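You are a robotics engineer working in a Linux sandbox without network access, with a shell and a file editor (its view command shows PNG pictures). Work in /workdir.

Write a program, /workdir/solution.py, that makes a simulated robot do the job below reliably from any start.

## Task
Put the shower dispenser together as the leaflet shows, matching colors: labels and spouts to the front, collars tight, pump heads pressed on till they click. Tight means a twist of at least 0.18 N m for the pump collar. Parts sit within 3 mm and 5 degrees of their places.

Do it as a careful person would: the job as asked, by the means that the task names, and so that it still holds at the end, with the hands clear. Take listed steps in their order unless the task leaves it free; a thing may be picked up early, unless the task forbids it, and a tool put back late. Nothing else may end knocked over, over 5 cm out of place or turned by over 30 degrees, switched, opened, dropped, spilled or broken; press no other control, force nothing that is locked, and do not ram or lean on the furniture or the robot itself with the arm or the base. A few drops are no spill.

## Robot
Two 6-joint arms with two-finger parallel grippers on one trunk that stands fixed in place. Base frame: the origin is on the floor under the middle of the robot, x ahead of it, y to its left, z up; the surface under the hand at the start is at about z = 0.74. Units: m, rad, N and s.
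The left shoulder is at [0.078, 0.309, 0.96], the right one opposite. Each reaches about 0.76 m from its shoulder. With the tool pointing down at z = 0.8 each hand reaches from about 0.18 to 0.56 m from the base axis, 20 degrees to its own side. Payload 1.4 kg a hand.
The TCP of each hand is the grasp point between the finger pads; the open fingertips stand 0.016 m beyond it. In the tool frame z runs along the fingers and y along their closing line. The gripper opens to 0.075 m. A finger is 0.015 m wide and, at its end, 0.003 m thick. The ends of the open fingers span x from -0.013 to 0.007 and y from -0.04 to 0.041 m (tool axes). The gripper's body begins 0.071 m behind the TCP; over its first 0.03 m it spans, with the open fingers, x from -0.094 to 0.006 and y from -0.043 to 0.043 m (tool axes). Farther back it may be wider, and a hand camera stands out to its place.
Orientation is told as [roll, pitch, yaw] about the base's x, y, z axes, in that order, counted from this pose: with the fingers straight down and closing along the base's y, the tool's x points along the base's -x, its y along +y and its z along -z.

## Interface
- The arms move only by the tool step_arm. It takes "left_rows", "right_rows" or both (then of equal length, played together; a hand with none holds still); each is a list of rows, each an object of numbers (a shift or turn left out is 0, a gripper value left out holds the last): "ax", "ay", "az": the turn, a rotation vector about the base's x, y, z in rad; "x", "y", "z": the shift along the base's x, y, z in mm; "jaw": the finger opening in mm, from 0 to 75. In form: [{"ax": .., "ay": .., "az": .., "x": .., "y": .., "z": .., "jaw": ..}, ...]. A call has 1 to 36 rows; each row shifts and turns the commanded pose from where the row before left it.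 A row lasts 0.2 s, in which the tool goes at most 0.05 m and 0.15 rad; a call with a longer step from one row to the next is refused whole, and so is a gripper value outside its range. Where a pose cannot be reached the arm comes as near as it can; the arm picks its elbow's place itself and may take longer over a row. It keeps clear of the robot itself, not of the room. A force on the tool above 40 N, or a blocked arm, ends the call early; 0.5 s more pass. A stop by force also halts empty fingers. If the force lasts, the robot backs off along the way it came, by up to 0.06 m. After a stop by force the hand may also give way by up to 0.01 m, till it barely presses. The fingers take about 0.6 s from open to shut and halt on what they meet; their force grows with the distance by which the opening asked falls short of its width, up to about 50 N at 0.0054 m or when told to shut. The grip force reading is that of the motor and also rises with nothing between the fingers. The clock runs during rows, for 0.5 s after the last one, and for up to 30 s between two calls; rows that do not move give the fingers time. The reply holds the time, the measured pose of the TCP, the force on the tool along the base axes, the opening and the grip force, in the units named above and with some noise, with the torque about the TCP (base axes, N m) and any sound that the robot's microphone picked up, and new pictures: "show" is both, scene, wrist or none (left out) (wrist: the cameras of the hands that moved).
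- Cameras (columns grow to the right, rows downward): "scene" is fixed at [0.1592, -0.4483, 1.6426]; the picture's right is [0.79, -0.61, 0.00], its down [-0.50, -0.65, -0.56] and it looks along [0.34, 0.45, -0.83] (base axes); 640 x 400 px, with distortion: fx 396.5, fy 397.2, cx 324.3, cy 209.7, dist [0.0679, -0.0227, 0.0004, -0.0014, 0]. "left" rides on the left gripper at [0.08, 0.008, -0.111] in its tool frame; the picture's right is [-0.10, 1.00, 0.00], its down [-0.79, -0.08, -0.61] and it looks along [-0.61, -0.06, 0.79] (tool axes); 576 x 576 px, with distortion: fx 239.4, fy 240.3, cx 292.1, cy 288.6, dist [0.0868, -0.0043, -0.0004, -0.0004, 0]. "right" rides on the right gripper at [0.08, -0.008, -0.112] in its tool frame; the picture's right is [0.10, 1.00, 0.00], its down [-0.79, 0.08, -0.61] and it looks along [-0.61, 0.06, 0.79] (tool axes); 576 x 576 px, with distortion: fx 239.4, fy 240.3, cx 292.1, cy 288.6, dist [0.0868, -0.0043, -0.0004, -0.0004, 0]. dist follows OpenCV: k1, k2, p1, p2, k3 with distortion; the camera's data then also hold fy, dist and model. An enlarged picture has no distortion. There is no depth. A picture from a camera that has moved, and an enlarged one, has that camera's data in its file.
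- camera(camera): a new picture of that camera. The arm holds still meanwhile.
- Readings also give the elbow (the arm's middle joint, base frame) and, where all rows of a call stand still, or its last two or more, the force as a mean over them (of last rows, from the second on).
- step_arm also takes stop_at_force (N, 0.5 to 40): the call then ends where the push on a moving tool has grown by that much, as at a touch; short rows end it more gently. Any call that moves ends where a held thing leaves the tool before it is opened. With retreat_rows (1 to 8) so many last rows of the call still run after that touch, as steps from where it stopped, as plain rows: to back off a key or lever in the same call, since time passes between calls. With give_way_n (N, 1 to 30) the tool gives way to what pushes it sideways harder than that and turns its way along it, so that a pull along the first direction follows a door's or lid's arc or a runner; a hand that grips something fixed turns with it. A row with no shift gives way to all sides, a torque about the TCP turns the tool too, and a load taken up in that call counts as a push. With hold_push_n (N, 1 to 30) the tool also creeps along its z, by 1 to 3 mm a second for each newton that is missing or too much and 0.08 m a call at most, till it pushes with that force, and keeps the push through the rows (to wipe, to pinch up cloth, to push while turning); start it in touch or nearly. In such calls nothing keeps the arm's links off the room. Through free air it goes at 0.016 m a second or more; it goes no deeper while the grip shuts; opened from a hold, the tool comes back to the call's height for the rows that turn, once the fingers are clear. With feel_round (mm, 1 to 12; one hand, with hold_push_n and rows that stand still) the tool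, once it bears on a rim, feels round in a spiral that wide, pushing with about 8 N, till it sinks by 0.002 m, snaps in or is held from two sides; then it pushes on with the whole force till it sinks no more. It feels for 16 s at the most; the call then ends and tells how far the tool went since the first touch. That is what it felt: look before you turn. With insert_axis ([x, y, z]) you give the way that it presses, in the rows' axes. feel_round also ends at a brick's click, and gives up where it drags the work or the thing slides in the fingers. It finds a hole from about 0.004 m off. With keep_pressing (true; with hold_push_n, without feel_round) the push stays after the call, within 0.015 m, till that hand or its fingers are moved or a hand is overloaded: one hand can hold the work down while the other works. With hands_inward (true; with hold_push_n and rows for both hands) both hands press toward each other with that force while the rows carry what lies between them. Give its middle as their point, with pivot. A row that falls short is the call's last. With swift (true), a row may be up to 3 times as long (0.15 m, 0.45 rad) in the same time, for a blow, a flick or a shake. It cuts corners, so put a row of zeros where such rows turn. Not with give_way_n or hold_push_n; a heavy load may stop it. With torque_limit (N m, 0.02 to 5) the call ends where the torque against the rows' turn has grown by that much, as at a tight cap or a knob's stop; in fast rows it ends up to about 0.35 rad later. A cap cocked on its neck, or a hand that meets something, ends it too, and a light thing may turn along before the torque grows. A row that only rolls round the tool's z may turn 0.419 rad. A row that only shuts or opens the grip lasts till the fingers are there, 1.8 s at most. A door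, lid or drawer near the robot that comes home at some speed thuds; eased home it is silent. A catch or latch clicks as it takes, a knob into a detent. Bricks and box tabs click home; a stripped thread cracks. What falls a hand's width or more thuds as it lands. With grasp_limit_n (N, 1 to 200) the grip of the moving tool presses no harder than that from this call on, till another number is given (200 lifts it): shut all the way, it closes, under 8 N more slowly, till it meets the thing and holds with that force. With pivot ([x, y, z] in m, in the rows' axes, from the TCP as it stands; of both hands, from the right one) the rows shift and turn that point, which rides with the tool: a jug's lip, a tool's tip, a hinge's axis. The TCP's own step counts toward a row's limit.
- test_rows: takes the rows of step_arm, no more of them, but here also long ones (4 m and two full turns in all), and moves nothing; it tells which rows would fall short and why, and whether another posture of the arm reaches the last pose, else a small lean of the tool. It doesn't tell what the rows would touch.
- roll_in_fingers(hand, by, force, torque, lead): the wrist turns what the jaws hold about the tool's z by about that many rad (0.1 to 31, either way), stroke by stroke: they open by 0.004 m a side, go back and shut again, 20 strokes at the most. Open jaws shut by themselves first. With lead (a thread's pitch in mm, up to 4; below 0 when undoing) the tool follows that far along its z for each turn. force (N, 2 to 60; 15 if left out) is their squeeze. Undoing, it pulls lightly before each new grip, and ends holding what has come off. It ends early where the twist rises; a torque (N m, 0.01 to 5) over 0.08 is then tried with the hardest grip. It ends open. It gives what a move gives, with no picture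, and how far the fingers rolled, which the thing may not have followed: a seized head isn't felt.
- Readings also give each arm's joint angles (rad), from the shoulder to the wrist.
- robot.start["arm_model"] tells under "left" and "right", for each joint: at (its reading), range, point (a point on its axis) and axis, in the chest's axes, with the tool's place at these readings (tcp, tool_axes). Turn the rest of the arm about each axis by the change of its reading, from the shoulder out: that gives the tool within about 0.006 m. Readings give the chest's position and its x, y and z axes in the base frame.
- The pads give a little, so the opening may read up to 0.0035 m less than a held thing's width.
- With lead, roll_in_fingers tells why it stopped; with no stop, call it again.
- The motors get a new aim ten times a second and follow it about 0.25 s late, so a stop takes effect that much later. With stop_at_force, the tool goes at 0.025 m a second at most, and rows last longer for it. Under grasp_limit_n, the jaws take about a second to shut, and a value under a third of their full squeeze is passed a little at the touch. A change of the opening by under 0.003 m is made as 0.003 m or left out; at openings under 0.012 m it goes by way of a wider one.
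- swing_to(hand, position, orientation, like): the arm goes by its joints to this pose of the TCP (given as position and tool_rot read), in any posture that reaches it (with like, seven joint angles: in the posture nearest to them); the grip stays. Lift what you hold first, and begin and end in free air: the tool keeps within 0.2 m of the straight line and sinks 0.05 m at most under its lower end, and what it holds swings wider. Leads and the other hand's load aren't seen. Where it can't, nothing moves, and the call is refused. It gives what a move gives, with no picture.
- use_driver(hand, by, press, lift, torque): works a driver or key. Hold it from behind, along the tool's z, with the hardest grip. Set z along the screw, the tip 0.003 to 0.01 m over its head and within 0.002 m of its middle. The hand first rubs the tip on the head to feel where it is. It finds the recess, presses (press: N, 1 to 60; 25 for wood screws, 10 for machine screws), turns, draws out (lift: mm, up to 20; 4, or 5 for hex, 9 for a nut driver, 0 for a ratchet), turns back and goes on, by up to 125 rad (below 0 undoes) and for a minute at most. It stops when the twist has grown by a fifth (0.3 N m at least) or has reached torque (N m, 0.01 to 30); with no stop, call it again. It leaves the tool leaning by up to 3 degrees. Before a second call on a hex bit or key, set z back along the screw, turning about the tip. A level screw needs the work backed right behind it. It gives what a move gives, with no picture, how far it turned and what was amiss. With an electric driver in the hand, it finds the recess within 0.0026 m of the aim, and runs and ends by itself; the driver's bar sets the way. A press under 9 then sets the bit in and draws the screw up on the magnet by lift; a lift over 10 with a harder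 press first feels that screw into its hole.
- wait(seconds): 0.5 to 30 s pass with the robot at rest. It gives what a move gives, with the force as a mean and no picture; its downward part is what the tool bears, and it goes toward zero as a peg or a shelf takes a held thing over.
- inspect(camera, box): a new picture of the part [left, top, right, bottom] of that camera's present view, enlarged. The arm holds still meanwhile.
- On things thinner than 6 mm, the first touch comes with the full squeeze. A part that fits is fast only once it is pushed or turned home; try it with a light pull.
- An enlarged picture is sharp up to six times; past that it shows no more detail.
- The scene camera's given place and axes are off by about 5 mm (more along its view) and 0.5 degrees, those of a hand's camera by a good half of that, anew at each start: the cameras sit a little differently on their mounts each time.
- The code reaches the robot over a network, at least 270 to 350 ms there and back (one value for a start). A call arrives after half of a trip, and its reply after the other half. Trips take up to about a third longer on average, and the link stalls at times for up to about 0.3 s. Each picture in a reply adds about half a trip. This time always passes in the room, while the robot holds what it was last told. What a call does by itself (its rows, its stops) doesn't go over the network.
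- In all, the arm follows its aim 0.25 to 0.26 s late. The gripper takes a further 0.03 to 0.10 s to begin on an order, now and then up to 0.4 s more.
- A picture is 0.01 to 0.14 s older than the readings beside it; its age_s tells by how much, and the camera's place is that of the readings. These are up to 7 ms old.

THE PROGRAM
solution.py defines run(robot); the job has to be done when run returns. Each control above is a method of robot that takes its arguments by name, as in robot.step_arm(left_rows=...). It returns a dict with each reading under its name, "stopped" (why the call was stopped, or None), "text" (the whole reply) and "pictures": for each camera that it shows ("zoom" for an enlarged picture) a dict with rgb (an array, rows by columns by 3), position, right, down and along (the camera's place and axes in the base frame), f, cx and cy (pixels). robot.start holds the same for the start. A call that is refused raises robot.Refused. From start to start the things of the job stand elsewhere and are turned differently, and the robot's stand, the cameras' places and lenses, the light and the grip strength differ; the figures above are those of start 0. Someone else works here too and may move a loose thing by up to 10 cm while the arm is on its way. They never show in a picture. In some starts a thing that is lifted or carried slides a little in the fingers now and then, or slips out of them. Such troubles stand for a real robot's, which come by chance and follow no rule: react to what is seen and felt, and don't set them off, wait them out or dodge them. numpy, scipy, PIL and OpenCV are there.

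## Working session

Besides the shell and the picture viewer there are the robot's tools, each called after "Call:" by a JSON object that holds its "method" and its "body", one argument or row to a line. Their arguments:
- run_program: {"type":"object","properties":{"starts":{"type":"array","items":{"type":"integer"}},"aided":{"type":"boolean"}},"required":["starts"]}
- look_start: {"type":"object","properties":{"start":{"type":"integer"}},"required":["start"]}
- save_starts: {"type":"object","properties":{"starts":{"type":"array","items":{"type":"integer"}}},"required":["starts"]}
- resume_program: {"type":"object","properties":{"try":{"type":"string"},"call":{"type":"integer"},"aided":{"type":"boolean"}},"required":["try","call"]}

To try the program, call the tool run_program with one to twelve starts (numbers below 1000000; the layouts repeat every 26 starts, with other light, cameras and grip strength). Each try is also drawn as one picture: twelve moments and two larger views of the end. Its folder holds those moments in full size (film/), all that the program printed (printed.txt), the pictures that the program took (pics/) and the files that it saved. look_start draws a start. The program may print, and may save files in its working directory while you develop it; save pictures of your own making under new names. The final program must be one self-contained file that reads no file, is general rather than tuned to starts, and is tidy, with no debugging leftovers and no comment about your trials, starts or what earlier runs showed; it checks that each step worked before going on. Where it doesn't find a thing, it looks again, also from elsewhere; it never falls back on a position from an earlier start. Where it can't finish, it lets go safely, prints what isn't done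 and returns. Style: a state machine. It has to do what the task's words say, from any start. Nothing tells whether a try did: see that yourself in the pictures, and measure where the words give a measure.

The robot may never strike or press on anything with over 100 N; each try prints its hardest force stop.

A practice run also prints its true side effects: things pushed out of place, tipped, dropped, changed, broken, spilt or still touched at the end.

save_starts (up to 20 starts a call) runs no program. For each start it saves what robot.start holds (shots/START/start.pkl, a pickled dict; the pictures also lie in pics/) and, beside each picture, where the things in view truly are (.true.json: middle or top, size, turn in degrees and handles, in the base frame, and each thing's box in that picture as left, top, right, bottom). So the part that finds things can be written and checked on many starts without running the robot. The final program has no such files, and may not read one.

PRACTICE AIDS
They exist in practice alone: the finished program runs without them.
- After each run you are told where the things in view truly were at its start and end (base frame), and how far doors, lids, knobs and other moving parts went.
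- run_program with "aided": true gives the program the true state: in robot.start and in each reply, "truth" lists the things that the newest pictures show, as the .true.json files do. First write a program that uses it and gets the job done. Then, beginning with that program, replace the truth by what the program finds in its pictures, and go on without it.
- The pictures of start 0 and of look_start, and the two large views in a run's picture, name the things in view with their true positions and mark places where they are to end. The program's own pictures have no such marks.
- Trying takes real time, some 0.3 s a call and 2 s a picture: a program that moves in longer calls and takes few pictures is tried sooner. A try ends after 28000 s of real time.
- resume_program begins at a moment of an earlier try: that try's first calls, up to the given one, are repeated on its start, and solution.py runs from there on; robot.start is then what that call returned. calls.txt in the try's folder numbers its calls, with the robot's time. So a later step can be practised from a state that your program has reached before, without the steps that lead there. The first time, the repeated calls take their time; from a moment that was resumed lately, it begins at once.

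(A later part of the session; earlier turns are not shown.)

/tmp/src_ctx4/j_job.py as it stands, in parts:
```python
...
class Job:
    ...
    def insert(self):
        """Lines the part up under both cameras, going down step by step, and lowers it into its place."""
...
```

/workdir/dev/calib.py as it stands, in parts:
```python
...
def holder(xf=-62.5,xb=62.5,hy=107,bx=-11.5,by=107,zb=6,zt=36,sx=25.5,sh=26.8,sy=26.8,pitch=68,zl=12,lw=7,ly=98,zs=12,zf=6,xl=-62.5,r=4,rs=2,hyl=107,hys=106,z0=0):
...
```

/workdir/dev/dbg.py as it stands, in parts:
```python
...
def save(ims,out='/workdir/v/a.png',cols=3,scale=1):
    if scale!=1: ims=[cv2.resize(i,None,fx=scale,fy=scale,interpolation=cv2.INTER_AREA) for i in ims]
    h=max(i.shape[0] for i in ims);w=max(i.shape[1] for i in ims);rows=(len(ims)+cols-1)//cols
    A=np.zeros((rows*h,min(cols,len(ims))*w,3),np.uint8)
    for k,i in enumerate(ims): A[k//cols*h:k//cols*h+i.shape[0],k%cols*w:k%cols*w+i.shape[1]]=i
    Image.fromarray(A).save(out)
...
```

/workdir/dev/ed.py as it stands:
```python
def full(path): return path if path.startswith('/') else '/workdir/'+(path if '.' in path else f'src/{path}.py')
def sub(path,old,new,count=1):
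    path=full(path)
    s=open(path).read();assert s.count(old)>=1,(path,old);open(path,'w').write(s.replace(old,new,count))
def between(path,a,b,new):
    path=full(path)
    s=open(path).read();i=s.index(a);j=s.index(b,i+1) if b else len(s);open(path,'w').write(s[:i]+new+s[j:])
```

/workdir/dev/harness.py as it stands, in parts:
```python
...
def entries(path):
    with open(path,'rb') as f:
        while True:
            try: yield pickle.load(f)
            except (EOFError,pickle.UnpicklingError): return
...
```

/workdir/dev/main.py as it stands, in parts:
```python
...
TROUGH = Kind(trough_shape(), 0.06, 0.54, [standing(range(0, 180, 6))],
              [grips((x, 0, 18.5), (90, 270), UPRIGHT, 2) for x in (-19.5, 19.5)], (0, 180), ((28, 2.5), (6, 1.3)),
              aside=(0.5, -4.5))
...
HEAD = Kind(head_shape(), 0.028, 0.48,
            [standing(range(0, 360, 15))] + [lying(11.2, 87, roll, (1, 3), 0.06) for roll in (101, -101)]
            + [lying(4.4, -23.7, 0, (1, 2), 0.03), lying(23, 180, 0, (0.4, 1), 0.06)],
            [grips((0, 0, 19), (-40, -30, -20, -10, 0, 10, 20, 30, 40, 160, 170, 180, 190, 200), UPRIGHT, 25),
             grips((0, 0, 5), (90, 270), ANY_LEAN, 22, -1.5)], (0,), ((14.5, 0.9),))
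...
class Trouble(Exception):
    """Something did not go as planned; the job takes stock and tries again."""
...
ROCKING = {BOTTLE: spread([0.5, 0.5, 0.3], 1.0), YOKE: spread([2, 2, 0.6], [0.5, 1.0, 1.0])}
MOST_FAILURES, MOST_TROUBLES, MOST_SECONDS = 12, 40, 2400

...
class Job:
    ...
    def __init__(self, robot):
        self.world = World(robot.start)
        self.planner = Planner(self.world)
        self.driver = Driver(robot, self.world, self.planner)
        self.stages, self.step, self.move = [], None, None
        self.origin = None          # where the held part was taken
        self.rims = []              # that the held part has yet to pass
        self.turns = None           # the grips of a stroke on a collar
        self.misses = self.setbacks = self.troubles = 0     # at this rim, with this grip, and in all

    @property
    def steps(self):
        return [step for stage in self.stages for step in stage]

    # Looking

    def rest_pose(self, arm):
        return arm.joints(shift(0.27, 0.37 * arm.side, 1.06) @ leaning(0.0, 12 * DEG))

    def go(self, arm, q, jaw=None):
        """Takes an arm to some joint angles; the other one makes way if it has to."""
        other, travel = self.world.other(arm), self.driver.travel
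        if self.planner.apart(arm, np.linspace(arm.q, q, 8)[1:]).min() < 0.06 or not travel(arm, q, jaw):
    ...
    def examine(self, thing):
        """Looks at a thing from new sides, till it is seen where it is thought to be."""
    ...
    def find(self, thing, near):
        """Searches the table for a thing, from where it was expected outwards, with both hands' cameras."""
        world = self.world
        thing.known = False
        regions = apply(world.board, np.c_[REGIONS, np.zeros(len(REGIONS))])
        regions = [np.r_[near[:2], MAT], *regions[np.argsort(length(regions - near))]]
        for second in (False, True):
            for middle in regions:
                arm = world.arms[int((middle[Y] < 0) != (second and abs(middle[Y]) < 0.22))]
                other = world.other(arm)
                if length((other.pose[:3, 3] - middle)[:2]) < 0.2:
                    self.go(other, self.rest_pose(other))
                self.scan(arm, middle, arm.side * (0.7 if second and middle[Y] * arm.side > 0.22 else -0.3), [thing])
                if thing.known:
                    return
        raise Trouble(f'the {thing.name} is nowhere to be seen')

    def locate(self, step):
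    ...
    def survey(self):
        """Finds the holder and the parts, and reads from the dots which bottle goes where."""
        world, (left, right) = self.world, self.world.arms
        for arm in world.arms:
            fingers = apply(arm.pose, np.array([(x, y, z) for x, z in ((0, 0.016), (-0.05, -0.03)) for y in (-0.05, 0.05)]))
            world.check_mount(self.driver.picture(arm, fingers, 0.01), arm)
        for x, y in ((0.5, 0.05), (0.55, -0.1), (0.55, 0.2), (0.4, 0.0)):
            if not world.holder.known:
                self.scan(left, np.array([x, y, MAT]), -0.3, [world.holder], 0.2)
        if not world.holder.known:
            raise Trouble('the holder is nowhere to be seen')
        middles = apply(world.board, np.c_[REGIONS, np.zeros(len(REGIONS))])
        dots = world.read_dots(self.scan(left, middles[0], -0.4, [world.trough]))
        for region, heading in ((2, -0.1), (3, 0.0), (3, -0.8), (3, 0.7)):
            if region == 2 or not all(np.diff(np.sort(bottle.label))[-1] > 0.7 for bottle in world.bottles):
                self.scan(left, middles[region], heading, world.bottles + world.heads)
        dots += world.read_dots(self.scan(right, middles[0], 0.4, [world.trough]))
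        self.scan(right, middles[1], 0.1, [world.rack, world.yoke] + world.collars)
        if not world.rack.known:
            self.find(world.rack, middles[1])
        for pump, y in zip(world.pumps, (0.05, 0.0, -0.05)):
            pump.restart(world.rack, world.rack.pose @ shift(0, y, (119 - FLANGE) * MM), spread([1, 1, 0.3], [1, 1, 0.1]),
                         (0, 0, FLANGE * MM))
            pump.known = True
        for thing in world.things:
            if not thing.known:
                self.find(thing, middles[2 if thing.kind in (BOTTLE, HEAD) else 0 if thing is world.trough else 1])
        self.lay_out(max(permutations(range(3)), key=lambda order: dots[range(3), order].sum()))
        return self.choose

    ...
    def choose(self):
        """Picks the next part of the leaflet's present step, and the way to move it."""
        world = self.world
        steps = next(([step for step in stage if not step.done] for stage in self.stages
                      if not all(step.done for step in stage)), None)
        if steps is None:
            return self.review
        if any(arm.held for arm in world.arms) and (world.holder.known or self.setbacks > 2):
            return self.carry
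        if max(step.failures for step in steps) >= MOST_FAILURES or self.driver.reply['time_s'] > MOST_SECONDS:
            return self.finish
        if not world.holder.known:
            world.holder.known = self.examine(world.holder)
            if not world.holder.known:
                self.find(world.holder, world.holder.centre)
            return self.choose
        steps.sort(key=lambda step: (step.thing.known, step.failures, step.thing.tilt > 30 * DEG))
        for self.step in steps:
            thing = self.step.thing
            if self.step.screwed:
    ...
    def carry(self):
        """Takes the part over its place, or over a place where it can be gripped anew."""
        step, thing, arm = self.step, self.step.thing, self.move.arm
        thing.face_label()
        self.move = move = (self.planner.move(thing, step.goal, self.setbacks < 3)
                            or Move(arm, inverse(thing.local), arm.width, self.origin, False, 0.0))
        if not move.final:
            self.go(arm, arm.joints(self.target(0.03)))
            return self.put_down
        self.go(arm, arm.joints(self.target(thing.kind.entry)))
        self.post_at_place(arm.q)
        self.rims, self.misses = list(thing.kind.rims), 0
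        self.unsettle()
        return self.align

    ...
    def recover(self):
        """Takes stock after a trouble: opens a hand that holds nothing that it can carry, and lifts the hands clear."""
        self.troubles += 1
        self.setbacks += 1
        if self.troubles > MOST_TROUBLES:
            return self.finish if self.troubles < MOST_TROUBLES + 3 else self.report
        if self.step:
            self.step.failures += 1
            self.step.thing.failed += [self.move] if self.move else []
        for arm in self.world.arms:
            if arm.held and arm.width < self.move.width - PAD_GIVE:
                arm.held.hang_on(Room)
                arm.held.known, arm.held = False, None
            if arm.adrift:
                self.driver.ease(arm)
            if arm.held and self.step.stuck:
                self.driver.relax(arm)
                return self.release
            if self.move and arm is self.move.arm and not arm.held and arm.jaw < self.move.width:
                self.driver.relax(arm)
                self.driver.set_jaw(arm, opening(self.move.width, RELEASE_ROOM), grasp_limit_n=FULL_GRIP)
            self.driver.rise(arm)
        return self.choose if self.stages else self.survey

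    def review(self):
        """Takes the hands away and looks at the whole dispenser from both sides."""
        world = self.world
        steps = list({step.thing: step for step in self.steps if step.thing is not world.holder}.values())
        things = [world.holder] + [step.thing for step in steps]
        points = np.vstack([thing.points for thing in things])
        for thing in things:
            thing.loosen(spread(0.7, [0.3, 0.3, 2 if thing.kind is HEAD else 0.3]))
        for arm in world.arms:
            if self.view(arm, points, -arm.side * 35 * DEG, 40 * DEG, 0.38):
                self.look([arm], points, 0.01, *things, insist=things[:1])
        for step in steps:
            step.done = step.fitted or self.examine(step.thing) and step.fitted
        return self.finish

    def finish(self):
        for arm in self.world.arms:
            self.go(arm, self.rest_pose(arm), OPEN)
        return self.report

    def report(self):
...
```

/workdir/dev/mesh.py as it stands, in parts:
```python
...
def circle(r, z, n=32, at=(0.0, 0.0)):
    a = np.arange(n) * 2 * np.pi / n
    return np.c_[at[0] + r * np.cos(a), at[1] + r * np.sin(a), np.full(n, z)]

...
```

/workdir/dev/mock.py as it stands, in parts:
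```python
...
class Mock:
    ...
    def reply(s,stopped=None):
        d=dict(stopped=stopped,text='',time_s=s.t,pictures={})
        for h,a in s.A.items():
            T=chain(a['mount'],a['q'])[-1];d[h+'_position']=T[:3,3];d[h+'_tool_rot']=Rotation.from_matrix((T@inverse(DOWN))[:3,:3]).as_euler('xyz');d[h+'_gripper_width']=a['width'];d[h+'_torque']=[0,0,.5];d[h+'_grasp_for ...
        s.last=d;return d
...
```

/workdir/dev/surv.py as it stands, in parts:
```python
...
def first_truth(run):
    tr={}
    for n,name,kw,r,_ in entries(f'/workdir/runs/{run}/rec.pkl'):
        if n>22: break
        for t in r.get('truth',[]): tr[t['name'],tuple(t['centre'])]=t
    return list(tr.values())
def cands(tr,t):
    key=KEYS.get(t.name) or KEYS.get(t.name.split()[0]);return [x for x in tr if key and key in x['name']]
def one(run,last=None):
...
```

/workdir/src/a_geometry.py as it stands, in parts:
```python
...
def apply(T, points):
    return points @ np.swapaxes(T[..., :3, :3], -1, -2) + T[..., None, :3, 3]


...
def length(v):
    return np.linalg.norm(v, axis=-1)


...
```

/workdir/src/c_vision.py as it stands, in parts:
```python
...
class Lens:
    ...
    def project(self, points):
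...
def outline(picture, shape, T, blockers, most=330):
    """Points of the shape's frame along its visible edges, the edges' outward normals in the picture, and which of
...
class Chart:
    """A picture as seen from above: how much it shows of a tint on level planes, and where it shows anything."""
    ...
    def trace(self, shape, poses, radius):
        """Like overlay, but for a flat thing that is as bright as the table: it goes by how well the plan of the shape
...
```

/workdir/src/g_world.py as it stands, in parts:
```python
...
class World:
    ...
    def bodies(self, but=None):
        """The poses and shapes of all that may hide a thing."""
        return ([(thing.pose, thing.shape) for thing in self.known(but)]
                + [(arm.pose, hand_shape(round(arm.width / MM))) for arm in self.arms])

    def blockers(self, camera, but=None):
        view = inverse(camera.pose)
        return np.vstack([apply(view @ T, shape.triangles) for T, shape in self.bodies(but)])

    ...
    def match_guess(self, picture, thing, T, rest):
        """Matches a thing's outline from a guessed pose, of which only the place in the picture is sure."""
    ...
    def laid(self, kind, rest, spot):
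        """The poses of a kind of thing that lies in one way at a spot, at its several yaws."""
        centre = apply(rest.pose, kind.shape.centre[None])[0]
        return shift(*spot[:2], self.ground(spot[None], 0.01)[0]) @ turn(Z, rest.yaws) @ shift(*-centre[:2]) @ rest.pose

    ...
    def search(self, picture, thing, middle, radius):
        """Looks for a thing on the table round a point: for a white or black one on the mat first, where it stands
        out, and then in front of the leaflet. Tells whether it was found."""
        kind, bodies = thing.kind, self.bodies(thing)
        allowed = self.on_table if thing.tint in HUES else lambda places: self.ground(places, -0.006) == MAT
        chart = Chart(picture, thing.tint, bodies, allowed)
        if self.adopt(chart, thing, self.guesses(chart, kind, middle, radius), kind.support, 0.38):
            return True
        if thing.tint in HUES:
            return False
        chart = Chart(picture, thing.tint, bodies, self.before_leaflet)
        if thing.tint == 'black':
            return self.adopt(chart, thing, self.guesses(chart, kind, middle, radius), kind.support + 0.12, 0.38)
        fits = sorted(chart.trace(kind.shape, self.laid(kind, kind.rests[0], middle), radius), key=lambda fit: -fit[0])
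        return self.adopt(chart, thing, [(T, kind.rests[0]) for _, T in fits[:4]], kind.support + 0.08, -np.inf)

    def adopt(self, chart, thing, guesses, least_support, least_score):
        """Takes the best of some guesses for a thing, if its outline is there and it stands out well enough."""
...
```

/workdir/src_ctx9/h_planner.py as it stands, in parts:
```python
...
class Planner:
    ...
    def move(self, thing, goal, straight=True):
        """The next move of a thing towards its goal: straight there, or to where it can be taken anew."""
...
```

```bash
cd /workdir && ls runs | tr '\n' ' '; export OMP_NUM_THREADS=1; (python3 dev/surv.py "trough,head" runs/021_start1[34] runs/020_* runs/019_start5* > /tmp/s1.txt 2>&1 &  python3 dev/surv.py "trough,head" runs/019_start163 runs/018_* runs/013_* > /tmp/s2.txt 2>&1; wait); cat /tmp/s1.txt /tmp/s2.txt | sed -E 's/[0-9]+:[a-z]{2} 0\.00 \| //g'
```

```text
002_start0 003_start7 004_start7 005_start7 006_start7 007_start10 007_start2 007_start4 007_start7 008_start7 009_start111 009_start137 009_start33 009_start59 009_start7 009_start85 011_start26 011_start27 011_start28 011_start29 011_start30 011_start31 011_start32 011_start34 011_start35 011_start36 011_start37 011_start38 012_start36 013_start30 013_start33 013_start36 014_start30 015_start30 016_start30 017_start30 018_start26 018_start27 018_start33 019_start163 019_start53 019_start54 020_start52 020_start58 020_start60 020_start63 021_start13 021_start14 021_start15 021_start16 021_start13 6:tt 0.76 OK | 6:ph 0.67 | 6:oh 0.24 | 8:tt 0.00/0.48 | 8:th 0.78 OK | 8:ph 0.66 OK | 8:oh 0.69 OK | 10:tt 0.00/0.51 | 12:tt 0.00/0.40 | 14:tt 0.00/0.26 | 16:tt 0.63 OK | 16:oh 0.32 | 18:tt 0.20/0.36 | 18:oh 0.00
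021_start14 5:tt 0.83 OK | 5:oh 0.33 | 7:tt 0.20/0.43 | 7:th 0.73 OK | 7:ph 0.56 OK | 7:oh 0.63 OK | 9:tt 0.00/0.32 | 11:tt 0.00/0.46 | 13:tt 0.00/0.34 | 15:tt 0.68 OK | 15:oh 0.32 | 17:tt 0.26/0.37 | 17:oh 0.00
020_start52 5:tt 0.78 OK | 5:ph 0.61 OK | 5:oh 0.23 | 7:tt 0.08/0.52 | 7:th 0.75 OK | 7:ph 0.59 OK | 7:oh 0.65 OK | 9:tt 0.12/0.68 FALSE(367) | 9:th 0.00 MISS | 11:tt 0.00/0.47 | 11:th 0.00 MISS | 13:tt 0.17/0.50 | 13:th 0.00 MISS | 15:tt 0.63/0.63 OK | 15:oh 0.32 | 17:tt 0.23/0.38 | 17:oh 0.00
020_start58 5:tt 0.65 OK | 5:oh 0.18 | 7:tt 0.72/0.45 | 7:th 0.72 OK | 7:ph 0.62 OK | 7:oh 0.66 OK | 9:tt 0.16/0.58 | 9:th 0.32 | 9:oh 0.36 | 11:tt 0.00/0.48 | 11:ph 0.13 | 13:tt 0.00/0.46 | 15:tt 0.64 OK | 15:oh 0.34 | 17:tt 0.37/0.42 | 17:oh 0.27
020_start60 6:tt 0.79 OK | 6:ph 0.71 OK | 6:oh 0.29 | 8:tt 0.00/0.44 | 8:th 0.78 OK | 8:ph 0.68 OK | 8:oh 0.68 OK | 10:tt 0.00/0.19 | 12:tt 0.00/0.46 | 14:tt 0.00/0.41 | 16:tt 0.84 OK | 16:oh 0.33 | 18:tt 0.32/0.35 | 18:oh 0.00
020_start63 7:tt 0.74 OK | 7:ph 0.60 OK | 7:oh 0.21 | 9:tt 0.39/0.47 | 9:th 0.69 OK | 9:ph 0.58 OK | 9:oh 0.62 OK | 11:tt 0.00/0.44 | 12:tt 0.00/0.44 | 14:tt 0.17/0.40 | 16:tt 0.81 OK | 16:oh 0.40 | 18:tt 0.35/0.34 | 18:oh 0.00
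019_start53 5:tt 0.83 OK | 5:oh 0.38 | 7:tt 0.42/0.45 | 7:th 0.77 OK | 7:ph 0.61 OK | 7:oh 0.63 OK | 9:tt 0.00/0.48 | 11:tt 0.18/0.47 | 13:tt 0.00/0.33 | 15:tt 0.83 OK | 15:oh 0.34 | 17:tt 0.27/0.38 | 17:oh 0.00
019_start54 6:tt 0.83 OK | 6:ph 0.68 OK | 6:oh 0.25 | 8:tt 0.12/0.51 | 8:th 0.79 OK | 8:ph 0.69 OK | 8:oh 0.70 OK | 10:tt 0.00/0.53 | 10:ph 0.54 | 11:tt 0.00/0.52 | 11:ph 0.47 | 13:tt 0.00/0.43 | 13:ph 0.40 | 15:tt 0.81 OK | 15:oh 0.33 | 17:tt 0.00/0.36 | 17:oh 0.00
019_start163 6:tt 0.85 OK | 6:th 0.26 | 6:ph 0.71 OK | 6:oh 0.27 | 8:tt 0.00/0.44 | 8:th 0.77 OK | 8:ph 0.60 OK | 8:oh 0.63 OK | 10:tt 0.00/0.52 | 12:tt 0.00/0.42 | 14:tt 0.00/0.34 | 16:tt 0.84 OK | 16:oh 0.34 | 18:tt 0.39/0.40 | 18:oh 0.00
018_start26 5:tt 0.76 OK | 5:ph 0.53 OK | 5:oh 0.19 | 7:tt 0.23/0.51 | 7:th 0.70 OK | 7:ph 0.58 OK | 7:oh 0.60 OK | 9:tt 0.07/0.68 FALSE(369) | 11:tt 0.00/0.48 | 13:tt 0.00/0.69 FALSE(370) | 15:tt 0.65/0.65 OK | 15:oh 0.31 | 17:tt 0.34/0.37 | 17:oh 0.00
018_start27 5:tt 0.78 OK | 5:oh 0.33 | 7:tt 0.41/0.48 | 7:th 0.66 OK | 7:ph 0.62 OK | 7:oh 0.60 OK | 9:tt 0.00/0.55 | 11:tt 0.00/0.37 | 13:tt 0.00/0.19 | 15:tt 0.84 OK | 15:oh 0.36 | 17:tt 0.24/0.37 | 17:oh 0.00
018_start33 6:tt 0.85 OK | 6:th 0.27 | 6:ph 0.67 OK | 6:oh 0.17 | 8:tt 0.00/0.43 | 8:th 0.77 OK | 8:ph 0.60 OK | 8:oh 0.63 OK | 10:tt 0.00/0.50 | 12:tt 0.00/0.39 | 14:tt 0.00/0.40 | 16:tt 0.83 OK | 16:oh 0.30 | 18:tt 0.37/0.35 | 18:oh 0.00
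013_start30 6:tt 0.69 OK | 6:oh 0.37 | 8:tt 0.30/0.49 | 8:th 0.73 OK | 8:ph 0.66 OK | 8:oh 0.67 OK | 10:tt 0.66 OK | 10:oh 0.34 | 12:tt 0.22/0.39 | 12:oh 0.00
013_start33 6:tt 0.85 OK | 6:th 0.27 | 6:ph 0.62 OK | 6:oh 0.21 | 8:tt 0.00/0.43 | 8:th 0.73 OK | 8:ph 0.61 OK | 8:oh 0.62 OK | 10:tt 0.00/0.51 | 12:tt 0.00/0.38 | 14:tt 0.00/0.45 | 16:tt 0.82 OK | 16:oh 0.31 | 18:tt 0.36/0.36 | 18:oh 0.00
013_start36 5:tt 0.87 OK | 5:oh 0.31 | 7:tt 0.27/0.44 | 7:th 0.74 OK | 7:ph 0.56 OK | 7:oh 0.66 OK | 9:tt 0.09/0.35 | 9:th 0.00 MISS | 11:tt 0.00/0.44 | 11:th 0.00 MISS | 13:tt 0.00/0.33 | 15:tt 0.73 OK | 15:oh 0.26 | 17:tt 0.23/0.35 | 17:oh 0.00
```

```bash
cd /workdir && cat > t9.py <<'EOF'
import sys;sys.path.insert(0,'/workdir/dev')
from surv import *
from dbg import save
ims=[]
for run,ns in(('018_start26',(9,13)),('020_start58',(9,))):
  for n,w,p,mid,tr in one(run):
    for t in w.bottles+w.heads:
        if not t.known and n>6: w.search(p,t,mid,.18)
    if n in ns:
        t=w.trough;ch=Chart(p,'white',w.bodies(t),w.before_leaflet)
        fits=sorted(ch.trace(TROUGH.shape,w.laid(TROUGH,TROUGH.rests[0],mid),.18),key=lambda f:-f[0])[:4]
        ms=[w.match_guess(p,t,T,TROUGH.rests[0]) for _,T in fits];m=max(ms,key=lambda m:m.support)
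        print([round(f[0],2) for f in fits],m.support,m.points)
        im=np.uint8(p.rgb).copy();X_,_,_=outline(p,t.shape,m.T,w.blockers(p.camera,t),130)
        for q in p.project(apply(m.T,X_)): cv2.circle(im,(int(q[0]),int(q[1])),1,(255,0,0),-1)
        ims.append(im)
save(ims,cols=3,scale=.75)
EOF
python3 t9.py
```

```text
[0.24, 0.21, 0.13, 0.13] 0.6870640774300527 236
[0.2, 0.17, 0.13, 0.1] 0.6896507838066375 171
[0.27, 0.23, 0.18, 0.17] 0.5387647688718091 420
```

View /workdir/v/a.png

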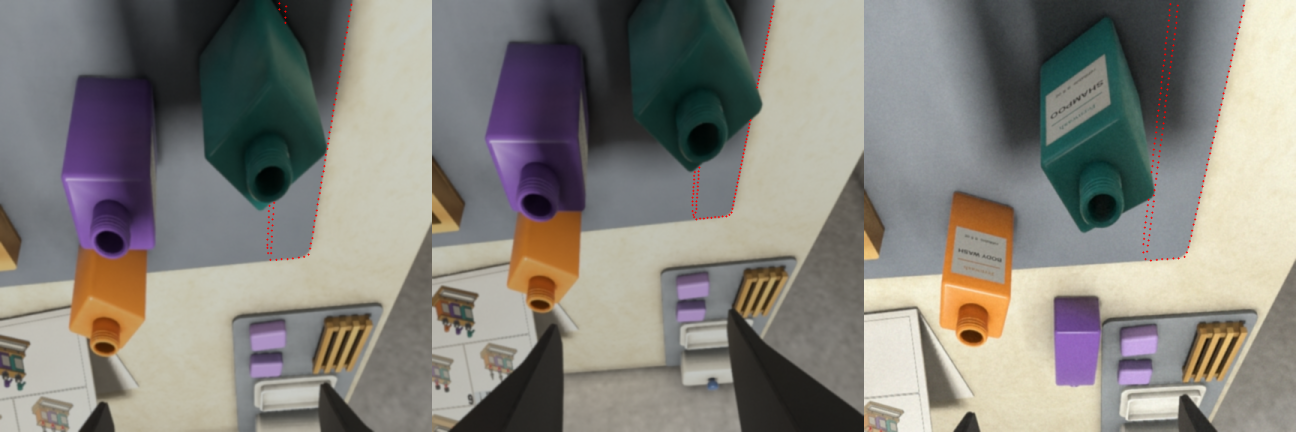

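```bash
cd /workdir && cat > t9.py <<'EOF'
import sys;sys.path.insert(0,'/workdir/dev')
from surv import *
for d in sys.argv[1:]:
  run=os.path.basename(d);out=[]
  for n,w,p,mid,tr in one(run):
    c=np.array(cands(tr,w.trough)[0]['centre'])
    if length((c-mid)[:2])>.18: continue
    t=w.trough;ch=Chart(p,'white',w.bodies(t),w.before_leaflet)
    fits=sorted(ch.trace(TROUGH.shape,w.laid(TROUGH,TROUGH.rests[0],mid),.18),key=lambda f:-f[0])[:3]
    out.append('%d: '%n+' '.join('%.2f(%.2f%s)'%(s,w.match_guess(p,t,T,TROUGH.rests[0]).support,'' if length((T[:3,3]-c)[:2])<.035 else ' F') for s,T in fits))
  print(run,' | '.join(out),flush=True)
EOF
export OMP_NUM_THREADS=1; (python3 t9.py runs/021_* runs/020_* > /tmp/s1.txt 2>&1 & python3 t9.py runs/019_* runs/018_* runs/013_* >/tmp/s2.txt 2>&1; wait); cat /tmp/s1.txt /tmp/s2.txt
```

```text
021_start13 6: 0.78(0.76) 0.66(0.76) 0.48(0.75) | 16: 0.76(0.61) 0.68(0.62) 0.34(0.56)
021_start14 5: 0.73(0.76) 0.53(0.83) 0.48(0.82) | 15: 0.79(0.72) 0.66(0.63) 0.38(0.67)
021_start15 5: 0.73(0.81) 0.51(0.81) 0.48(0.25 F) | 15: 0.73(0.70) 0.63(0.81) 0.46(0.78)
021_start16 6: 0.83(0.83) 0.55(0.82) 0.54(0.83) | 16: 0.44(0.86) 0.32(0.86) 0.30(0.38 F) | 20: 0.85(0.81) 0.54(0.81) 0.51(0.82) | 21: 0.71(0.77) 0.49(0.77) 0.45(0.78)
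020_start52 5: 0.77(0.79) 0.66(0.78) 0.47(0.79) | 15: 0.77(0.57) 0.74(0.67) 0.53(0.67)
020_start58 5: 0.87(0.65) 0.70(0.66) 0.40(0.65) | 15: 0.78(0.64) 0.70(0.68) 0.50(0.62)
020_start60 6: 0.91(0.79) 0.57(0.79) 0.55(0.78) | 16: 0.91(0.83) 0.67(0.75) 0.50(0.81)
020_start63 7: 0.75(0.74) 0.71(0.70) 0.40(0.73) | 16: 0.75(0.79) 0.70(0.81) 0.39(0.66)
019_start163 6: 0.78(0.85) 0.65(0.85) 0.62(0.85) | 16: 0.75(0.65) 0.63(0.65) 0.59(0.65)
019_start53 5: 0.72(0.83) 0.59(0.83) 0.42(0.82) | 15: 0.71(0.84) 0.63(0.84) 0.45(0.70)
019_start54 6: 0.91(0.83) 0.60(0.82) 0.53(0.83) | 15: 0.90(0.79) 0.55(0.58) 0.47(0.62)
018_start26 5: 0.77(0.76) 0.64(0.76) 0.46(0.76) | 15: 0.76(0.63) 0.72(0.63) 0.53(0.64)
018_start27 5: 0.70(0.78) 0.63(0.78) 0.39(0.64) | 15: 0.72(0.84) 0.62(0.70) 0.44(0.71)
018_start33 6: 0.78(0.85) 0.66(0.85) 0.61(0.85) | 16: 0.78(0.83) 0.67(0.45) 0.61(0.83)
013_start30 6: 0.68(0.60) 0.66(0.60) 0.35(0.69) | 10: 0.66(0.66) 0.64(0.60) 0.33(0.64)
013_start33 6: 0.79(0.85) 0.74(0.85) 0.56(0.85) | 16: 0.78(0.83) 0.73(0.45) 0.57(0.82)
013_start36 5: 0.78(0.87) 0.69(0.72) 0.47(0.87) | 15: 0.81(0.71) 0.73(0.71) 0.33(0.72)
```

```bash
cd /workdir && python3 - <<'EOF'
import sys;sys.path.insert(0,'dev')
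from ed import *
sub('g_world', """        return self.adopt(chart, thing, [(T, kind.rests[0]) for _, T in fits[:4]], kind.support + 0.08, -np.inf)
""", """        guesses = [(T, kind.rests[0]) for score, T in fits[:4] if score > 0.4]
        return self.adopt(chart, thing, guesses, kind.support + 0.05, -np.inf)
""")
from harness import *
import collections
for run in('021_start16','021_start15','020_start52'):
    st=collections.defaultdict(list);t0=0
    for n,name,kw,r,_ in entries(f'runs/{run}/rec.pkl'):
        if n: st[name,n//150].append((r['real'],r.get('time_s',t0)-t0));t0=r.get('time_s',t0)
    for k in sorted(st): a=np.array(st[k]);print(run,k,len(a),'real mean %.1f med %.1f sum %.0f'%(a[:,0].mean(),np.median(a[:,0]),a[:,0].sum()),'robot %.0f'%a[:,1].sum())
EOF
nproc; uptime; ps aux --sort=-%cpu | head -5
```

```text
021_start16 ('inspect', 0) 78 real mean 3.3 med 3.2 sum 259 robot 0
021_start16 ('inspect', 1) 79 real mean 2.5 med 2.1 sum 200 robot 0
021_start16 ('inspect', 2) 80 real mean 2.5 med 2.1 sum 199 robot 0
021_start16 ('inspect', 3) 61 real mean 2.6 med 2.1 sum 158 robot 0
021_start16 ('step_arm', 0) 71 real mean 15.2 med 13.8 sum 1078 robot 280
021_start16 ('step_arm', 1) 71 real mean 11.9 med 11.9 sum 846 robot 281
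021_start16 ('step_arm', 2) 70 real mean 11.7 med 12.0 sum 821 robot 276
021_start16 ('step_arm', 3) 55 real mean 12.3 med 12.1 sum 677 robot 219
021_start15 ('inspect', 0) 64 real mean 2.4 med 1.6 sum 153 robot 0
021_start15 ('inspect', 1) 27 real mean 1.2 med 1.1 sum 32 robot 0
021_start15 ('step_arm', 0) 85 real mean 6.5 med 3.4 sum 556 robot 253
021_start15 ('step_arm', 1) 44 real mean 2.6 med 2.3 sum 114 robot 108
020_start52 ('inspect', 0) 61 real mean 2.5 med 2.0 sum 152 robot 0
020_start52 ('inspect', 1) 58 real mean 1.7 med 1.6 sum 98 robot 0
020_start52 ('inspect', 2) 49 real mean 1.3 med 1.0 sum 62 robot 0
020_start52 ('inspect', 3) 29 real mean 1.0 med 0.9 sum 28 robot 0
020_start52 ('inspect', 4) 41 real mean 1.2 med 1.3 sum 49 robot 0
020_start52 ('step_arm', 0) 88 real mean 7.3 med 4.4 sum 641 robot 239
020_start52 ('step_arm', 1) 92 real mean 4.7 med 4.4 sum 431 robot 225
020_start52 ('step_arm', 2) 101 real mean 3.1 med 2.5 sum 316 robot 250
020_start52 ('step_arm', 3) 121 real mean 3.3 med 2.8 sum 398 robot 279
020_start52 ('step_arm', 4) 69 real mean 2.7 med 2.3 sum 185 robot 158
020_start52 ('swing_to', 4) 3 real mean 2.4 med 2.5 sum 7 robot 3
2
 04:53:54 up 13:05,  0 users,  load average: 1.10, 1.44, 0.81
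USER       PID %CPU %MEM    VSZ   RSS TTY      STAT START   TIME COMMAND
root         1  0.3  0.3  67104 14476 ?        S<Ll Dec25   2:42 /process_api --firecracker-init --addr 0.0.0.0:2024 --max-ws-buffer-size 32768 --block-local-connections --log-vsock-port 5002 --control-vsock-port 5001 --listen-vsock-port 2024 --tcp-readiness-only --auth-required
root      7852  0.3  0.0      0     0 ?        I    02:57   0:21 [kdamond.0]
root      8384  0.0  0.0      0     0 ?        I    04:39   0:00 [kworker/0:0-cgroup_pidlist_destroy]
```

```bash
cd /workdir && for d in runs/011_* runs/018_* runs/019_* runs/020_* runs/021_*; do echo $d $(stat -c %w $d/log.txt | cut -c12-19) $(stat -c %y $d/log.txt | cut -c12-19) $(stat -c %z $d/film.png | cut -c12-19) $(tail -1 $d/calls.txt); done
```

```text
runs/011_start26 17:56:58 14 17.9 s inspect
runs/011_start27 17:57:46 14 17.2 s inspect
runs/011_start28 17:55:46 14 16.2 s inspect
runs/011_start29 17:55:51 14 16.1 s inspect
runs/011_start30 17:54:09 4 3.4 s inspect
runs/011_start31 17:55:41 4 3.3 s inspect
runs/011_start32 17:57:55 14 17.3 s inspect
runs/011_start34 17:56:43 4 3.5 s inspect
runs/011_start35 17:55:49 4 3.8 s inspect
runs/011_start36 17:55:51 14 17.1 s inspect
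runs/011_start37 17:57:43 14 15.7 s inspect
runs/011_start38 17:57:01 14 16.9 s inspect
runs/018_start26 20:31:07 20:37:26 20:40:21 121 185.0 s step_arm
runs/018_start27 20:31:09 20:38:50 20:41:04 154 211.5 s step_arm
runs/018_start33 20:30:58 21:06:44 21:25:37 731 1190.2 s step_arm
runs/019_start163 21:56:37 22:24:30 22:37:55 603 980.2 s step_arm
runs/019_start53 21:56:18 22:16:41 22:29:11 452 708.5 s step_arm
runs/019_start54 21:56:16 22:30:27 22:41:50 739 1225.3 s step_arm
runs/020_start52 23:14:21 23:55:40 00:07:41 712 1154.4 s step_arm
runs/020_start58 23:14:20 23:52:43 00:03:36 635 1055.0 s step_arm
runs/020_start60 23:14:01 02:47:23
runs/020_start63 23:15:02 02:25:22 02:47:28 4459 9163.6 s step_arm
runs/021_start13 03:13:17 03:25:21 03:29:18 149 252.5 s inspect
runs/021_start14 03:13:13 03:26:34 03:31:03 175 311.1 s inspect
runs/021_start15 03:13:35 03:28:39 03:32:48 220 362.2 s inspect
runs/021_start16 03:13:11 04:28:01 04:39:21 565 1056.0 s inspectstat: cannot statx 'runs/011_start26/log.txt': No such file or directory
stat: cannot statx 'runs/011_start26/log.txt': No such file or directory
stat: cannot statx 'runs/011_start27/log.txt': No such file or directory
stat: cannot statx 'runs/011_start27/log.txt': No such file or directory
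stat: cannot statx 'runs/011_start28/log.txt': No such file or directory
stat: cannot statx 'runs/011_start28/log.txt': No such file or directory
stat: cannot statx 'runs/011_start29/log.txt': No such file or directory
stat: cannot statx 'runs/011_start29/log.txt': No such file or directory
stat: cannot statx 'runs/011_start30/log.txt': No such file or directory
stat: cannot statx 'runs/011_start30/log.txt': No such file or directory
stat: cannot statx 'runs/011_start31/log.txt': No such file or directory
stat: cannot statx 'runs/011_start31/log.txt': No such file or directory
stat: cannot statx 'runs/011_start32/log.txt': No such file or directory
stat: cannot statx 'runs/011_start32/log.txt': No such file or directory
stat: cannot statx 'runs/011_start34/log.txt': No such file or directory
stat: cannot statx 'runs/011_start34/log.txt': No such file or directory
stat: cannot statx 'runs/011_start35/log.txt': No such file or directory
stat: cannot statx 'runs/011_start35/log.txt': No such file or directory
stat: cannot statx 'runs/011_start36/log.txt': No such file or directory
stat: cannot statx 'runs/011_start36/log.txt': No such file or directory
stat: cannot statx 'runs/011_start37/log.txt': No such file or directory
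stat: cannot statx 'runs/011_start37/log.txt': No such file or directory
stat: cannot statx 'runs/011_start38/log.txt': No such file or directory
stat: cannot statx 'runs/011_start38/log.txt': No such file or directory
stat: cannot statx 'runs/020_start60/film.png': No such file or directory
tail: cannot open 'runs/020_start60/calls.txt' for reading: No such file or directory
```

```bash
cd /workdir && python3 - <<'EOF'
import sys;sys.path.insert(0,'dev')
from ed import *
J='j_job'
sub(J,"MOST_FAILURES, MOST_TROUBLES, MOST_SECONDS = 12, 40, 2400","MOST_FAILURES, MOST_TROUBLES, MOST_SEARCHES, MOST_SECONDS = 12, 40, 2, 2400")
sub(J,"""     # at this rim, with this grip, and in all

""","""     # at this rim, with this grip, and in all
        self.searches = 0           # of the whole table, in vain

""")
sub(J,"""        return [step for stage in self.stages for step in stage]

""","""        return [step for stage in self.stages for step in stage]

    @property
    def spent(self):
        \"\"\"Whether it is time to give up.\"\"\"
        return (self.troubles > MOST_TROUBLES or self.searches > MOST_SEARCHES
                or self.driver.reply['time_s'] > MOST_SECONDS
                or any(step.failures >= MOST_FAILURES for step in self.steps if not step.done))

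""")
sub(J,"""        raise Trouble(f'the {thing.name} is nowhere to be seen')
""","""        self.searches += 1
        raise Trouble(f'the {thing.name} is nowhere to be seen')
""")
sub(J,"""            raise Trouble('the holder is nowhere to be seen')
""","""            self.searches += 1
            raise Trouble('the holder is nowhere to be seen')
""")
sub(J,"""        if any(arm.held for arm in world.arms) and (world.holder.known or self.setbacks > 2):
            return self.carry
        if max(step.failures for step in steps) >= MOST_FAILURES or self.driver.reply['time_s'] > MOST_SECONDS:
            return self.finish
""","""        if any(arm.held for arm in world.arms) and (world.holder.known or self.setbacks > 2 or self.spent):
            return self.carry
        if self.spent:
            return self.finish
""")
sub(J,"self.planner.move(thing, step.goal, self.setbacks < 3)","self.planner.move(thing, step.goal, self.setbacks < 3 and not self.spent)")
sub(J,"""        if self.troubles > MOST_TROUBLES:
            return self.finish if self.troubles < MOST_TROUBLES + 3 else self.report
""","""        if self.troubles > MOST_TROUBLES + 6:
            return self.report
""")
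sub(J,"""        return self.choose if self.stages else self.survey
""","""        return self.choose if self.stages else self.finish if self.spent else self.survey
""")
sub(J,"""        \"\"\"Takes the hands away and looks at the whole dispenser from both sides.\"\"\"""",
"""        \"\"\"Looks at the whole dispenser from both sides. A head or the trough can still be put right.\"\"\"""")
sub(J,"""            step.done = step.fitted or self.examine(step.thing) and step.fitted
        return self.finish

    def finish(self):
""","""            step.done = step.fitted or self.examine(step.thing) and step.fitted
            step.failures += 0 if step.done else 3
        amiss = {step.thing.kind for step in steps if not step.done}
        return self.choose if amiss and amiss <= {HEAD, TROUGH} else self.finish

    def finish(self):
        \"\"\"Takes the hands clear.\"\"\"
""")
EOF
./build.sh; cat dev/full.py; cat src/h_planner.py
```

```text
import sys;sys.path.insert(0,'/workdir/dev')
from harness import *
def run(robot):
    robot,job,state,log=start(robot)
    loop(robot,job,state,log,most=10,stop=lambda job,state: log.t>1800)
# ------------------------------------------------------------------------------------------------------ planning

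FINGER_ROOM, RELEASE_ROOM = 9 * MM, 5 * MM
TIPS_OVER = 28 * MM
VIEW_TILT = 13 * DEG
STROKE_STEP = 7.5 * DEG
LEVEL, STEEP = 0.4, 0.87


def resample(corners, parts):
    """Cuts a path at evenly spaced places, where each of its legs counts as so many parts."""
    total = np.r_[0, np.cumsum(parts)]
    places = np.linspace(0, total[-1], int(np.ceil(total[-1])) + 1)
    return np.stack([np.interp(places, total, column) for column in np.transpose(corners)], 1)


def opening(width, room):
    return min(OPEN, width + 2 * room)


def from_above(tools, slope):
    """Which tool poses don't point up and have a closing line that slopes by no more than the slope given."""
    return (tools[:, Z, Z] < 0.1) & (np.abs(tools[:, Z, Y]) < slope)


@dataclass
class Move:
    """An arm's way to take a thing to a pose: the grip is the tool's pose in the thing's frame."""
    arm: Arm
    grip: np.ndarray
    width: float
    target: np.ndarray
    final: bool
    worth: float


class Planner:
    """Chooses grips, places and ways that the arms can reach and that keep them clear of everything."""

    def __init__(self, world):
        self.world = world

    def gaps(self, points, radii, *but):
        """How far balls are from the table and from the things that stand on it."""
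        gap = points[..., Z] - self.world.ground(points, 0.01)
        for T, shape in self.world.obstacles(*but):
            local = apply(inverse(T), points)
            near = length(local - shape.centre) < shape.radius + radii + 0.05
            gap[near] = np.minimum(gap[near], shape.distance(local[near]))
        return gap - radii

    def body(self, arm, q):
        """Balls that fill an arm and what it holds."""
        points, radii = arm.balls(q, arm.jaw)
        if arm.held is None:
            return points, radii
        load = apply(arm.tools(q) @ arm.held.local, arm.held.shape.points)
        return np.concatenate([points, load], -2), np.r_[radii, np.full(load.shape[-2], 2 * MM)]

    def apart(self, arm, q, other_q=None):
        """How far an arm is from the other one."""
        other = self.world.other(arm)
        (a, ra), (b, rb) = self.body(arm, q), self.body(other, other.q if other_q is None else other_q)
        a, b = a[..., TIPS - 2:, None, :], b.reshape(-1, len(rb), 3)[:, TIPS - 2:].reshape(-1, 3)
        rb = np.resize(rb[TIPS - 2:], len(b))
        return (length(a - b) - ra[TIPS - 2:, None] - rb).min((-1, -2))

    def room(self, arm, q):
        return np.minimum(self.gaps(*self.body(arm, q)).min(-1), self.apart(arm, q) - 0.02)

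    def raised(self, arm, q, height, inward):
        """Joint angles that have the tool higher and nearer to the shoulder, leaning as it may."""
        q = q.copy()
        step = np.array([-inward * np.cos(q[0]), -inward * np.sin(q[0]), height]) / 5
        for _ in range(5):
            frames = chain(arm.base.pose, q)
            twists = joint_twists(frames)[:, 1:4]
            J = np.vstack([twists[:3] + np.cross(twists[3:].T, frames[-1, :3, 3]).T, 0.06 * twists[3:]])
            q[1:4] += np.linalg.solve(J.T @ J + 0.001 * np.eye(3), J.T @ np.r_[step, 0, 0, 0])
            q[1:4] = np.clip(q, LOWEST + 0.1, HIGHEST - 0.1)[1:4]
        return q

    def route(self, arm, goal):
        """The corners of a free way to some joint angles, or None."""
        best = (-np.inf, None)
        ends = self.room(arm, np.array([arm.q, goal]))
        for inward, height in [(0, 0)] + [(i, h) for i in (0, 0.07, 0.15) for h in (0.04, 0.08, 0.13, 0.19, 0.26)]:
            top = min(arm.pose[Z, 3], arm.tools(goal)[Z, 3]) + height
            corners = np.array([arm.q] + [self.raised(arm, q, max(top - arm.tools(q)[Z, 3], 0.3 * height), inward)
                                          for q in (arm.q, goal) if height] + [goal])
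            q = resample(corners, np.abs(np.diff(corners, axis=0)) @ [35, 35, 30, 15, 12, 7] + 0.01)
            gone = np.r_[0, np.cumsum(length(np.diff(arm.tools(q)[:, :3, 3], axis=0)))]
            need = np.minimum(0.035, np.minimum(ends[0] + 0.3 * gone, ends[1] + 0.3 * (gone[-1] - gone)) - 2 * MM)
            room = self.room(arm, q)
            if (room >= need).all():
                return corners
            if (room > np.minimum(need, 3 * MM) - 4 * MM).all():
                best = max(best, (np.min(room - np.minimum(need, 0.012)), corners), key=lambda way: way[0])
        return best[1]

    def viewpoint(self, arm, points, heading, elevation, distance, busy=None):
        """Joint angles from which an arm's camera sees some points, as nearly as can be from the given direction and
        distance. With busy, the arm keeps clear of the other one at these joint angles, the last of them not hiding
        the points."""
        target = points.mean(0)
        a, e, d = (v.ravel() for v in np.meshgrid(np.arange(-120, 121, 10) * DEG, np.arange(16, 75, 8) * DEG,
                                                  (0.26, 0.32, 0.38, 0.44, 0.5)))
        places = target - leaning(a, np.pi / 2 - e)[:, :3, Z] * d[:, None]
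        q = arm.joints(shift(*places.T) @ leaning(a, np.pi / 2 - e - VIEW_TILT) @ shift(*-arm.eye[:3, 3]))
        cost = (a - heading) ** 2 + 4 * (e - elevation) ** 2 + 60 * (d - distance) ** 2 + 0.2 * q[:, 4] ** 2
        q, cost = np.vstack([q, arm.q]), np.r_[cost + 0.3, self.view_cost(arm, target, heading, elevation, distance)]
        order = [k for k in np.argsort(cost) if arm.margin(q[k]) > 6 * DEG][:150]
        q, cost = q[order], cost[order]
        balls, radii = self.body(arm, q)
        free = (self.gaps(balls, radii).min(-1) > 0.04) & (np.abs(balls[..., Y]).max(-1) < 0.56)
        if busy is not None:
            free &= self.apart(arm, q, busy) > 0.075
        q, cost = q[free][:40], cost[free][:40]
        cameras = arm.tools(q) @ arm.eye
        triangles = np.vstack([apply(thing.pose, thing.shape.triangles) for thing in self.world.known()
                               if thing.shape.distance(apply(inverse(thing.pose), points)).min() > 0.004]
                              + [np.zeros((0, 3, 3))])
        for k, view in enumerate(inverse(cameras)):
            lost = hidden(apply(view, points), apply(view, triangles))
            if busy is not None:
                centres, radii = self.world.other(arm).balls(busy[-1], 0.03)
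                rays, centres = apply(view, points), apply(view, centres)
                nearest = np.clip(rays @ centres.T / length(rays)[:, None] ** 2, 0, 1)[..., None] * rays[:, None]
                lost |= (length(nearest - centres) < radii)[:, TIPS:].any(1)
            cost[k] += 5 * lost.mean()
        return q[np.argmin(cost)] if len(q) else None

    @staticmethod
    def view_cost(arm, target, heading, elevation, distance):
        """How far the view that an arm has now is from a wanted one."""
        sight, P = target - arm.camera.pose[:3, 3], apply(inverse(arm.camera.pose), target[None])[0]
        if not (abs(P[X]) < 0.4 * P[Z] and -0.65 * P[Z] < P[Y] < -0.35 * P[Z]):
            return np.inf
        return ((np.arctan2(sight[Y], sight[X]) - heading) ** 2 + 4 * (np.arcsin(-unit(sight)[Z]) - elevation) ** 2
                + 60 * (length(sight) - distance) ** 2)

    def rate(self, arm, thing, tools, widths, room, rise):
        """How good tool poses on a thing are, with the way up from them; minus infinity where they are of no use."""
        shape, tools = tools.shape[:-2], tools.reshape(-1, 4, 4)
        widths, worth = np.broadcast_to(widths, shape).ravel(), np.full(len(tools), -np.inf)
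        fit = np.nonzero(from_above(tools, STEEP))[0]
        q = arm.joints(shift(z=np.array([0.0, 0.3, 0.65, 1.0]) * rise) @ tools[fit, None])
        margin, spare = arm.margin(q).min(1), 0.0 if arm.held is thing else 1.0
        fit, q, margin = (a[margin > 2.5 * DEG * spare] for a in (fit, q, margin))
        for width in np.unique(widths[fit]):
            k = widths[fit] == width
            gap = self.gaps(*arm.balls(q[k], opening(width, room)), thing).min(1)
            tips, rest = gap[:, :TIPS].min(1), gap[:, TIPS:].min(1)
            value = (ramp(margin[k], 0, 14 * DEG) ** 0.5 + ramp(rest, 0, 0.015) ** 0.5 + 0.5 * ramp(tips, -0.004, 0.004)
                     + 0.5 * -tools[fit[k], Z, Z] - 0.25 * q[k, 0, 4] ** 2 - 2 * tools[fit[k], Z, Y] ** 2
                     - np.maximum(tools[fit[k], Z, X] - 0.1, 0))
            worth[fit[k]] = np.where(np.minimum(rest, tips + 6.5 * MM) > 2.5 * MM * spare, value, -np.inf)
        return worth.reshape(shape)

    def takes(self, arm, thing, poses, chosen=slice(None)):
        """How good each grip is to pick a thing up at each of some poses."""
        kind = thing.kind
        return kind.merits[chosen] + self.rate(arm, thing, poses[:, None] @ kind.grips[chosen], kind.widths[chosen],
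                                               FINGER_ROOM, kind.lift)

    def gives(self, arm, thing, poses, grips, widths, rise):
        """For each grip, how good it is to put a thing down at each of some poses."""
        return self.rate(arm, thing, poses[:, None] @ grips, widths, RELEASE_ROOM, max(rise, 0.03))

    def stroke(self, collar, pads, width):
        """The arm, and its grips about a point one after the other, that turn a seated collar farthest clockwise."""
        best = (-np.inf, None, None)
        for arm in self.world.arms:
            toward = pads - arm.base.pose[:3, 3]
            headings = np.arctan2(toward[Y], toward[X]) - np.arange(-22, 23) * STROKE_STEP
            for lean in np.arange(0, 71, 5) * DEG:
                turns = leaning(headings, lean) @ shift(z=-PAD)
                tools = shift(*pads) @ turns
                good = self.rate(arm, collar, tools, width, FINGER_ROOM, 0.04) > 1.2
                good &= arm.margin(arm.joints(tools)) > 8 * DEG
                for first, last in np.nonzero(np.diff(np.r_[0, good, 0]))[0].reshape(-1, 2):
                    value = (last - first) * STROKE_STEP - lean - 3 * max(lean - 50 * DEG, 0)
                    best = max(best, (value, arm, turns[first:last]), key=lambda way: way[0])
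        return best[1:]

    def free_places(self, thing, rest):
        """Poses of a thing at rest on free parts of the mat, a few places with many yaws each."""
        world = self.world
        x, y = (a.ravel() for a in np.meshgrid(np.arange(-0.12, 0.11, 0.02), np.arange(-0.34, 0.35, 0.02)))
        spots = apply(world.board, np.c_[x, y, np.full(x.size, 0.012)])
        room = np.minimum(self.gaps(spots + [0, 0, 0.1], 0.0, thing), 0.09)
        for T, shape in world.obstacles(thing):
            room = np.minimum(room, shape.distance(apply(inverse(T), spots)))
        rolls = rest.pose @ turn(Z, np.array(ALL_ROUND if thing.kind.round else SQUARE) * DEG)
        lie = rolls[np.argmax((rolls[:, Z, :3] @ thing.pose[Z, :3]).round(6))]
        turned = turn(Z, np.arange(0, 360, 20) * DEG) @ shift(*-apply(lie, thing.shape.centre[None])[0, :2]) @ lie
        poses = []
        for _ in range(7):
            spot = spots[np.argmax(room)]
            room = np.where(length(spots - spot) < 0.075, -1, room)
            there = shift(*spot[:2], MAT) @ turned
            points = apply(there, thing.shape.points)
            on_mat = (world.ground(points, 0.005) == MAT).all(1)
            points[..., Z] = np.maximum(points[..., Z], MAT + 0.014)
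            poses += list(there[on_mat & (self.gaps(points, 0.0, thing).min(1) > 0.0135)])
        return np.array(poses).reshape(-1, 4, 4)

    def options(self, thing):
        """For each arm that can take a thing as it is: the grips, their widths and their worth."""
        for arm in self.world.arms:
            if arm.held is thing:
                return [(arm, inverse(thing.local)[None], np.array([arm.width]), np.zeros(1))]
        found = []
        for arm in self.world.arms:
            worth = self.takes(arm, thing, thing.pose[None])[0]
            for move in thing.failed:
                alike = ((thing.kind.grips * move.grip)[:, :3, :3].sum((1, 2)) - 1) / 2
                worth -= (move.arm is arm) * (0.15 + 0.4 * ramp(alike, np.cos(30 * DEG), 1))
            best = np.argsort(-worth)[:min(160, np.isfinite(worth).sum())]
            found += [(arm, thing.kind.grips[best], thing.kind.widths[best], worth[best])] if len(best) else []
        return found

    def best_move(self, thing, options, poses, bonus, rise, final):
        moves = []
        for arm, grips, widths, worth in options:
            total = self.gives(arm, thing, poses, grips, widths, rise) + worth + bonus[:, None]
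            if np.isfinite(total).any():
                i, j = np.unravel_index(np.argmax(total), total.shape)
                moves.append(Move(arm, grips[j], widths[j], poses[i], final, total[i, j]))
        return max(moves, key=lambda move: move.worth, default=None)

    def onward(self, thing, poses, goals, rise):
        """For poses on the way that differ only in place and yaw, the worth of the best move from each to a goal."""
        kind, best = thing.kind, np.full(len(poses), -np.inf)
        if not (len(poses) and len(goals)):
            return best
        able = np.nonzero(from_above(poses[0] @ kind.grips, LEVEL))[0]
        for arm in self.world.arms:
            worth = self.gives(arm, thing, goals, kind.grips[able], kind.widths[able], rise).max(0)
            chosen = np.argsort(-worth - kind.merits[able])[:min(60, np.isfinite(worth).sum())]
            if len(chosen):
                best = np.maximum(best, (self.takes(arm, thing, poses, able[chosen]) + worth[chosen]).max(1))
        return best

    def move(self, thing, goal, straight=True):
        """The next move of a thing towards its goal: straight there, or to where it can be taken anew."""
        kind, options = thing.kind, self.options(thing)
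        goals = goal @ shift(z=kind.drop) @ turn(Z, np.array(kind.yaws) * DEG)
        if kind is HOLDER:
            return self.best_move(thing, options, goals, np.zeros(1), 0.0, False)
        move = self.best_move(thing, options, goals, np.zeros(len(goals)), kind.entry, True) if straight else None
        if move or not options:
            return move
        upright = self.free_places(thing, kind.rests[0])
        handy = np.max([np.sort(self.takes(arm, thing, upright, kind.usual), 1)[:, -6] for arm in self.world.arms], 0)
        onward = np.maximum(self.onward(thing, upright, goals, kind.entry), handy - 6 + upright[:, X, X])
        move = self.best_move(thing, options, upright, onward, 0.0, False)
        if move or len(kind.rests) < 2:
            return move
        flat = self.free_places(thing, kind.rests[1])
        onward = np.max([self.onward(thing, flat, goals, kind.entry), self.onward(thing, flat, upright[::3], 0.0) - 3,
                         -8 - 10 * apply(flat, kind.shape.centre[None])[:, 0, X]], 0)
        return self.best_move(thing, options, flat, onward, 0.0, False)
```

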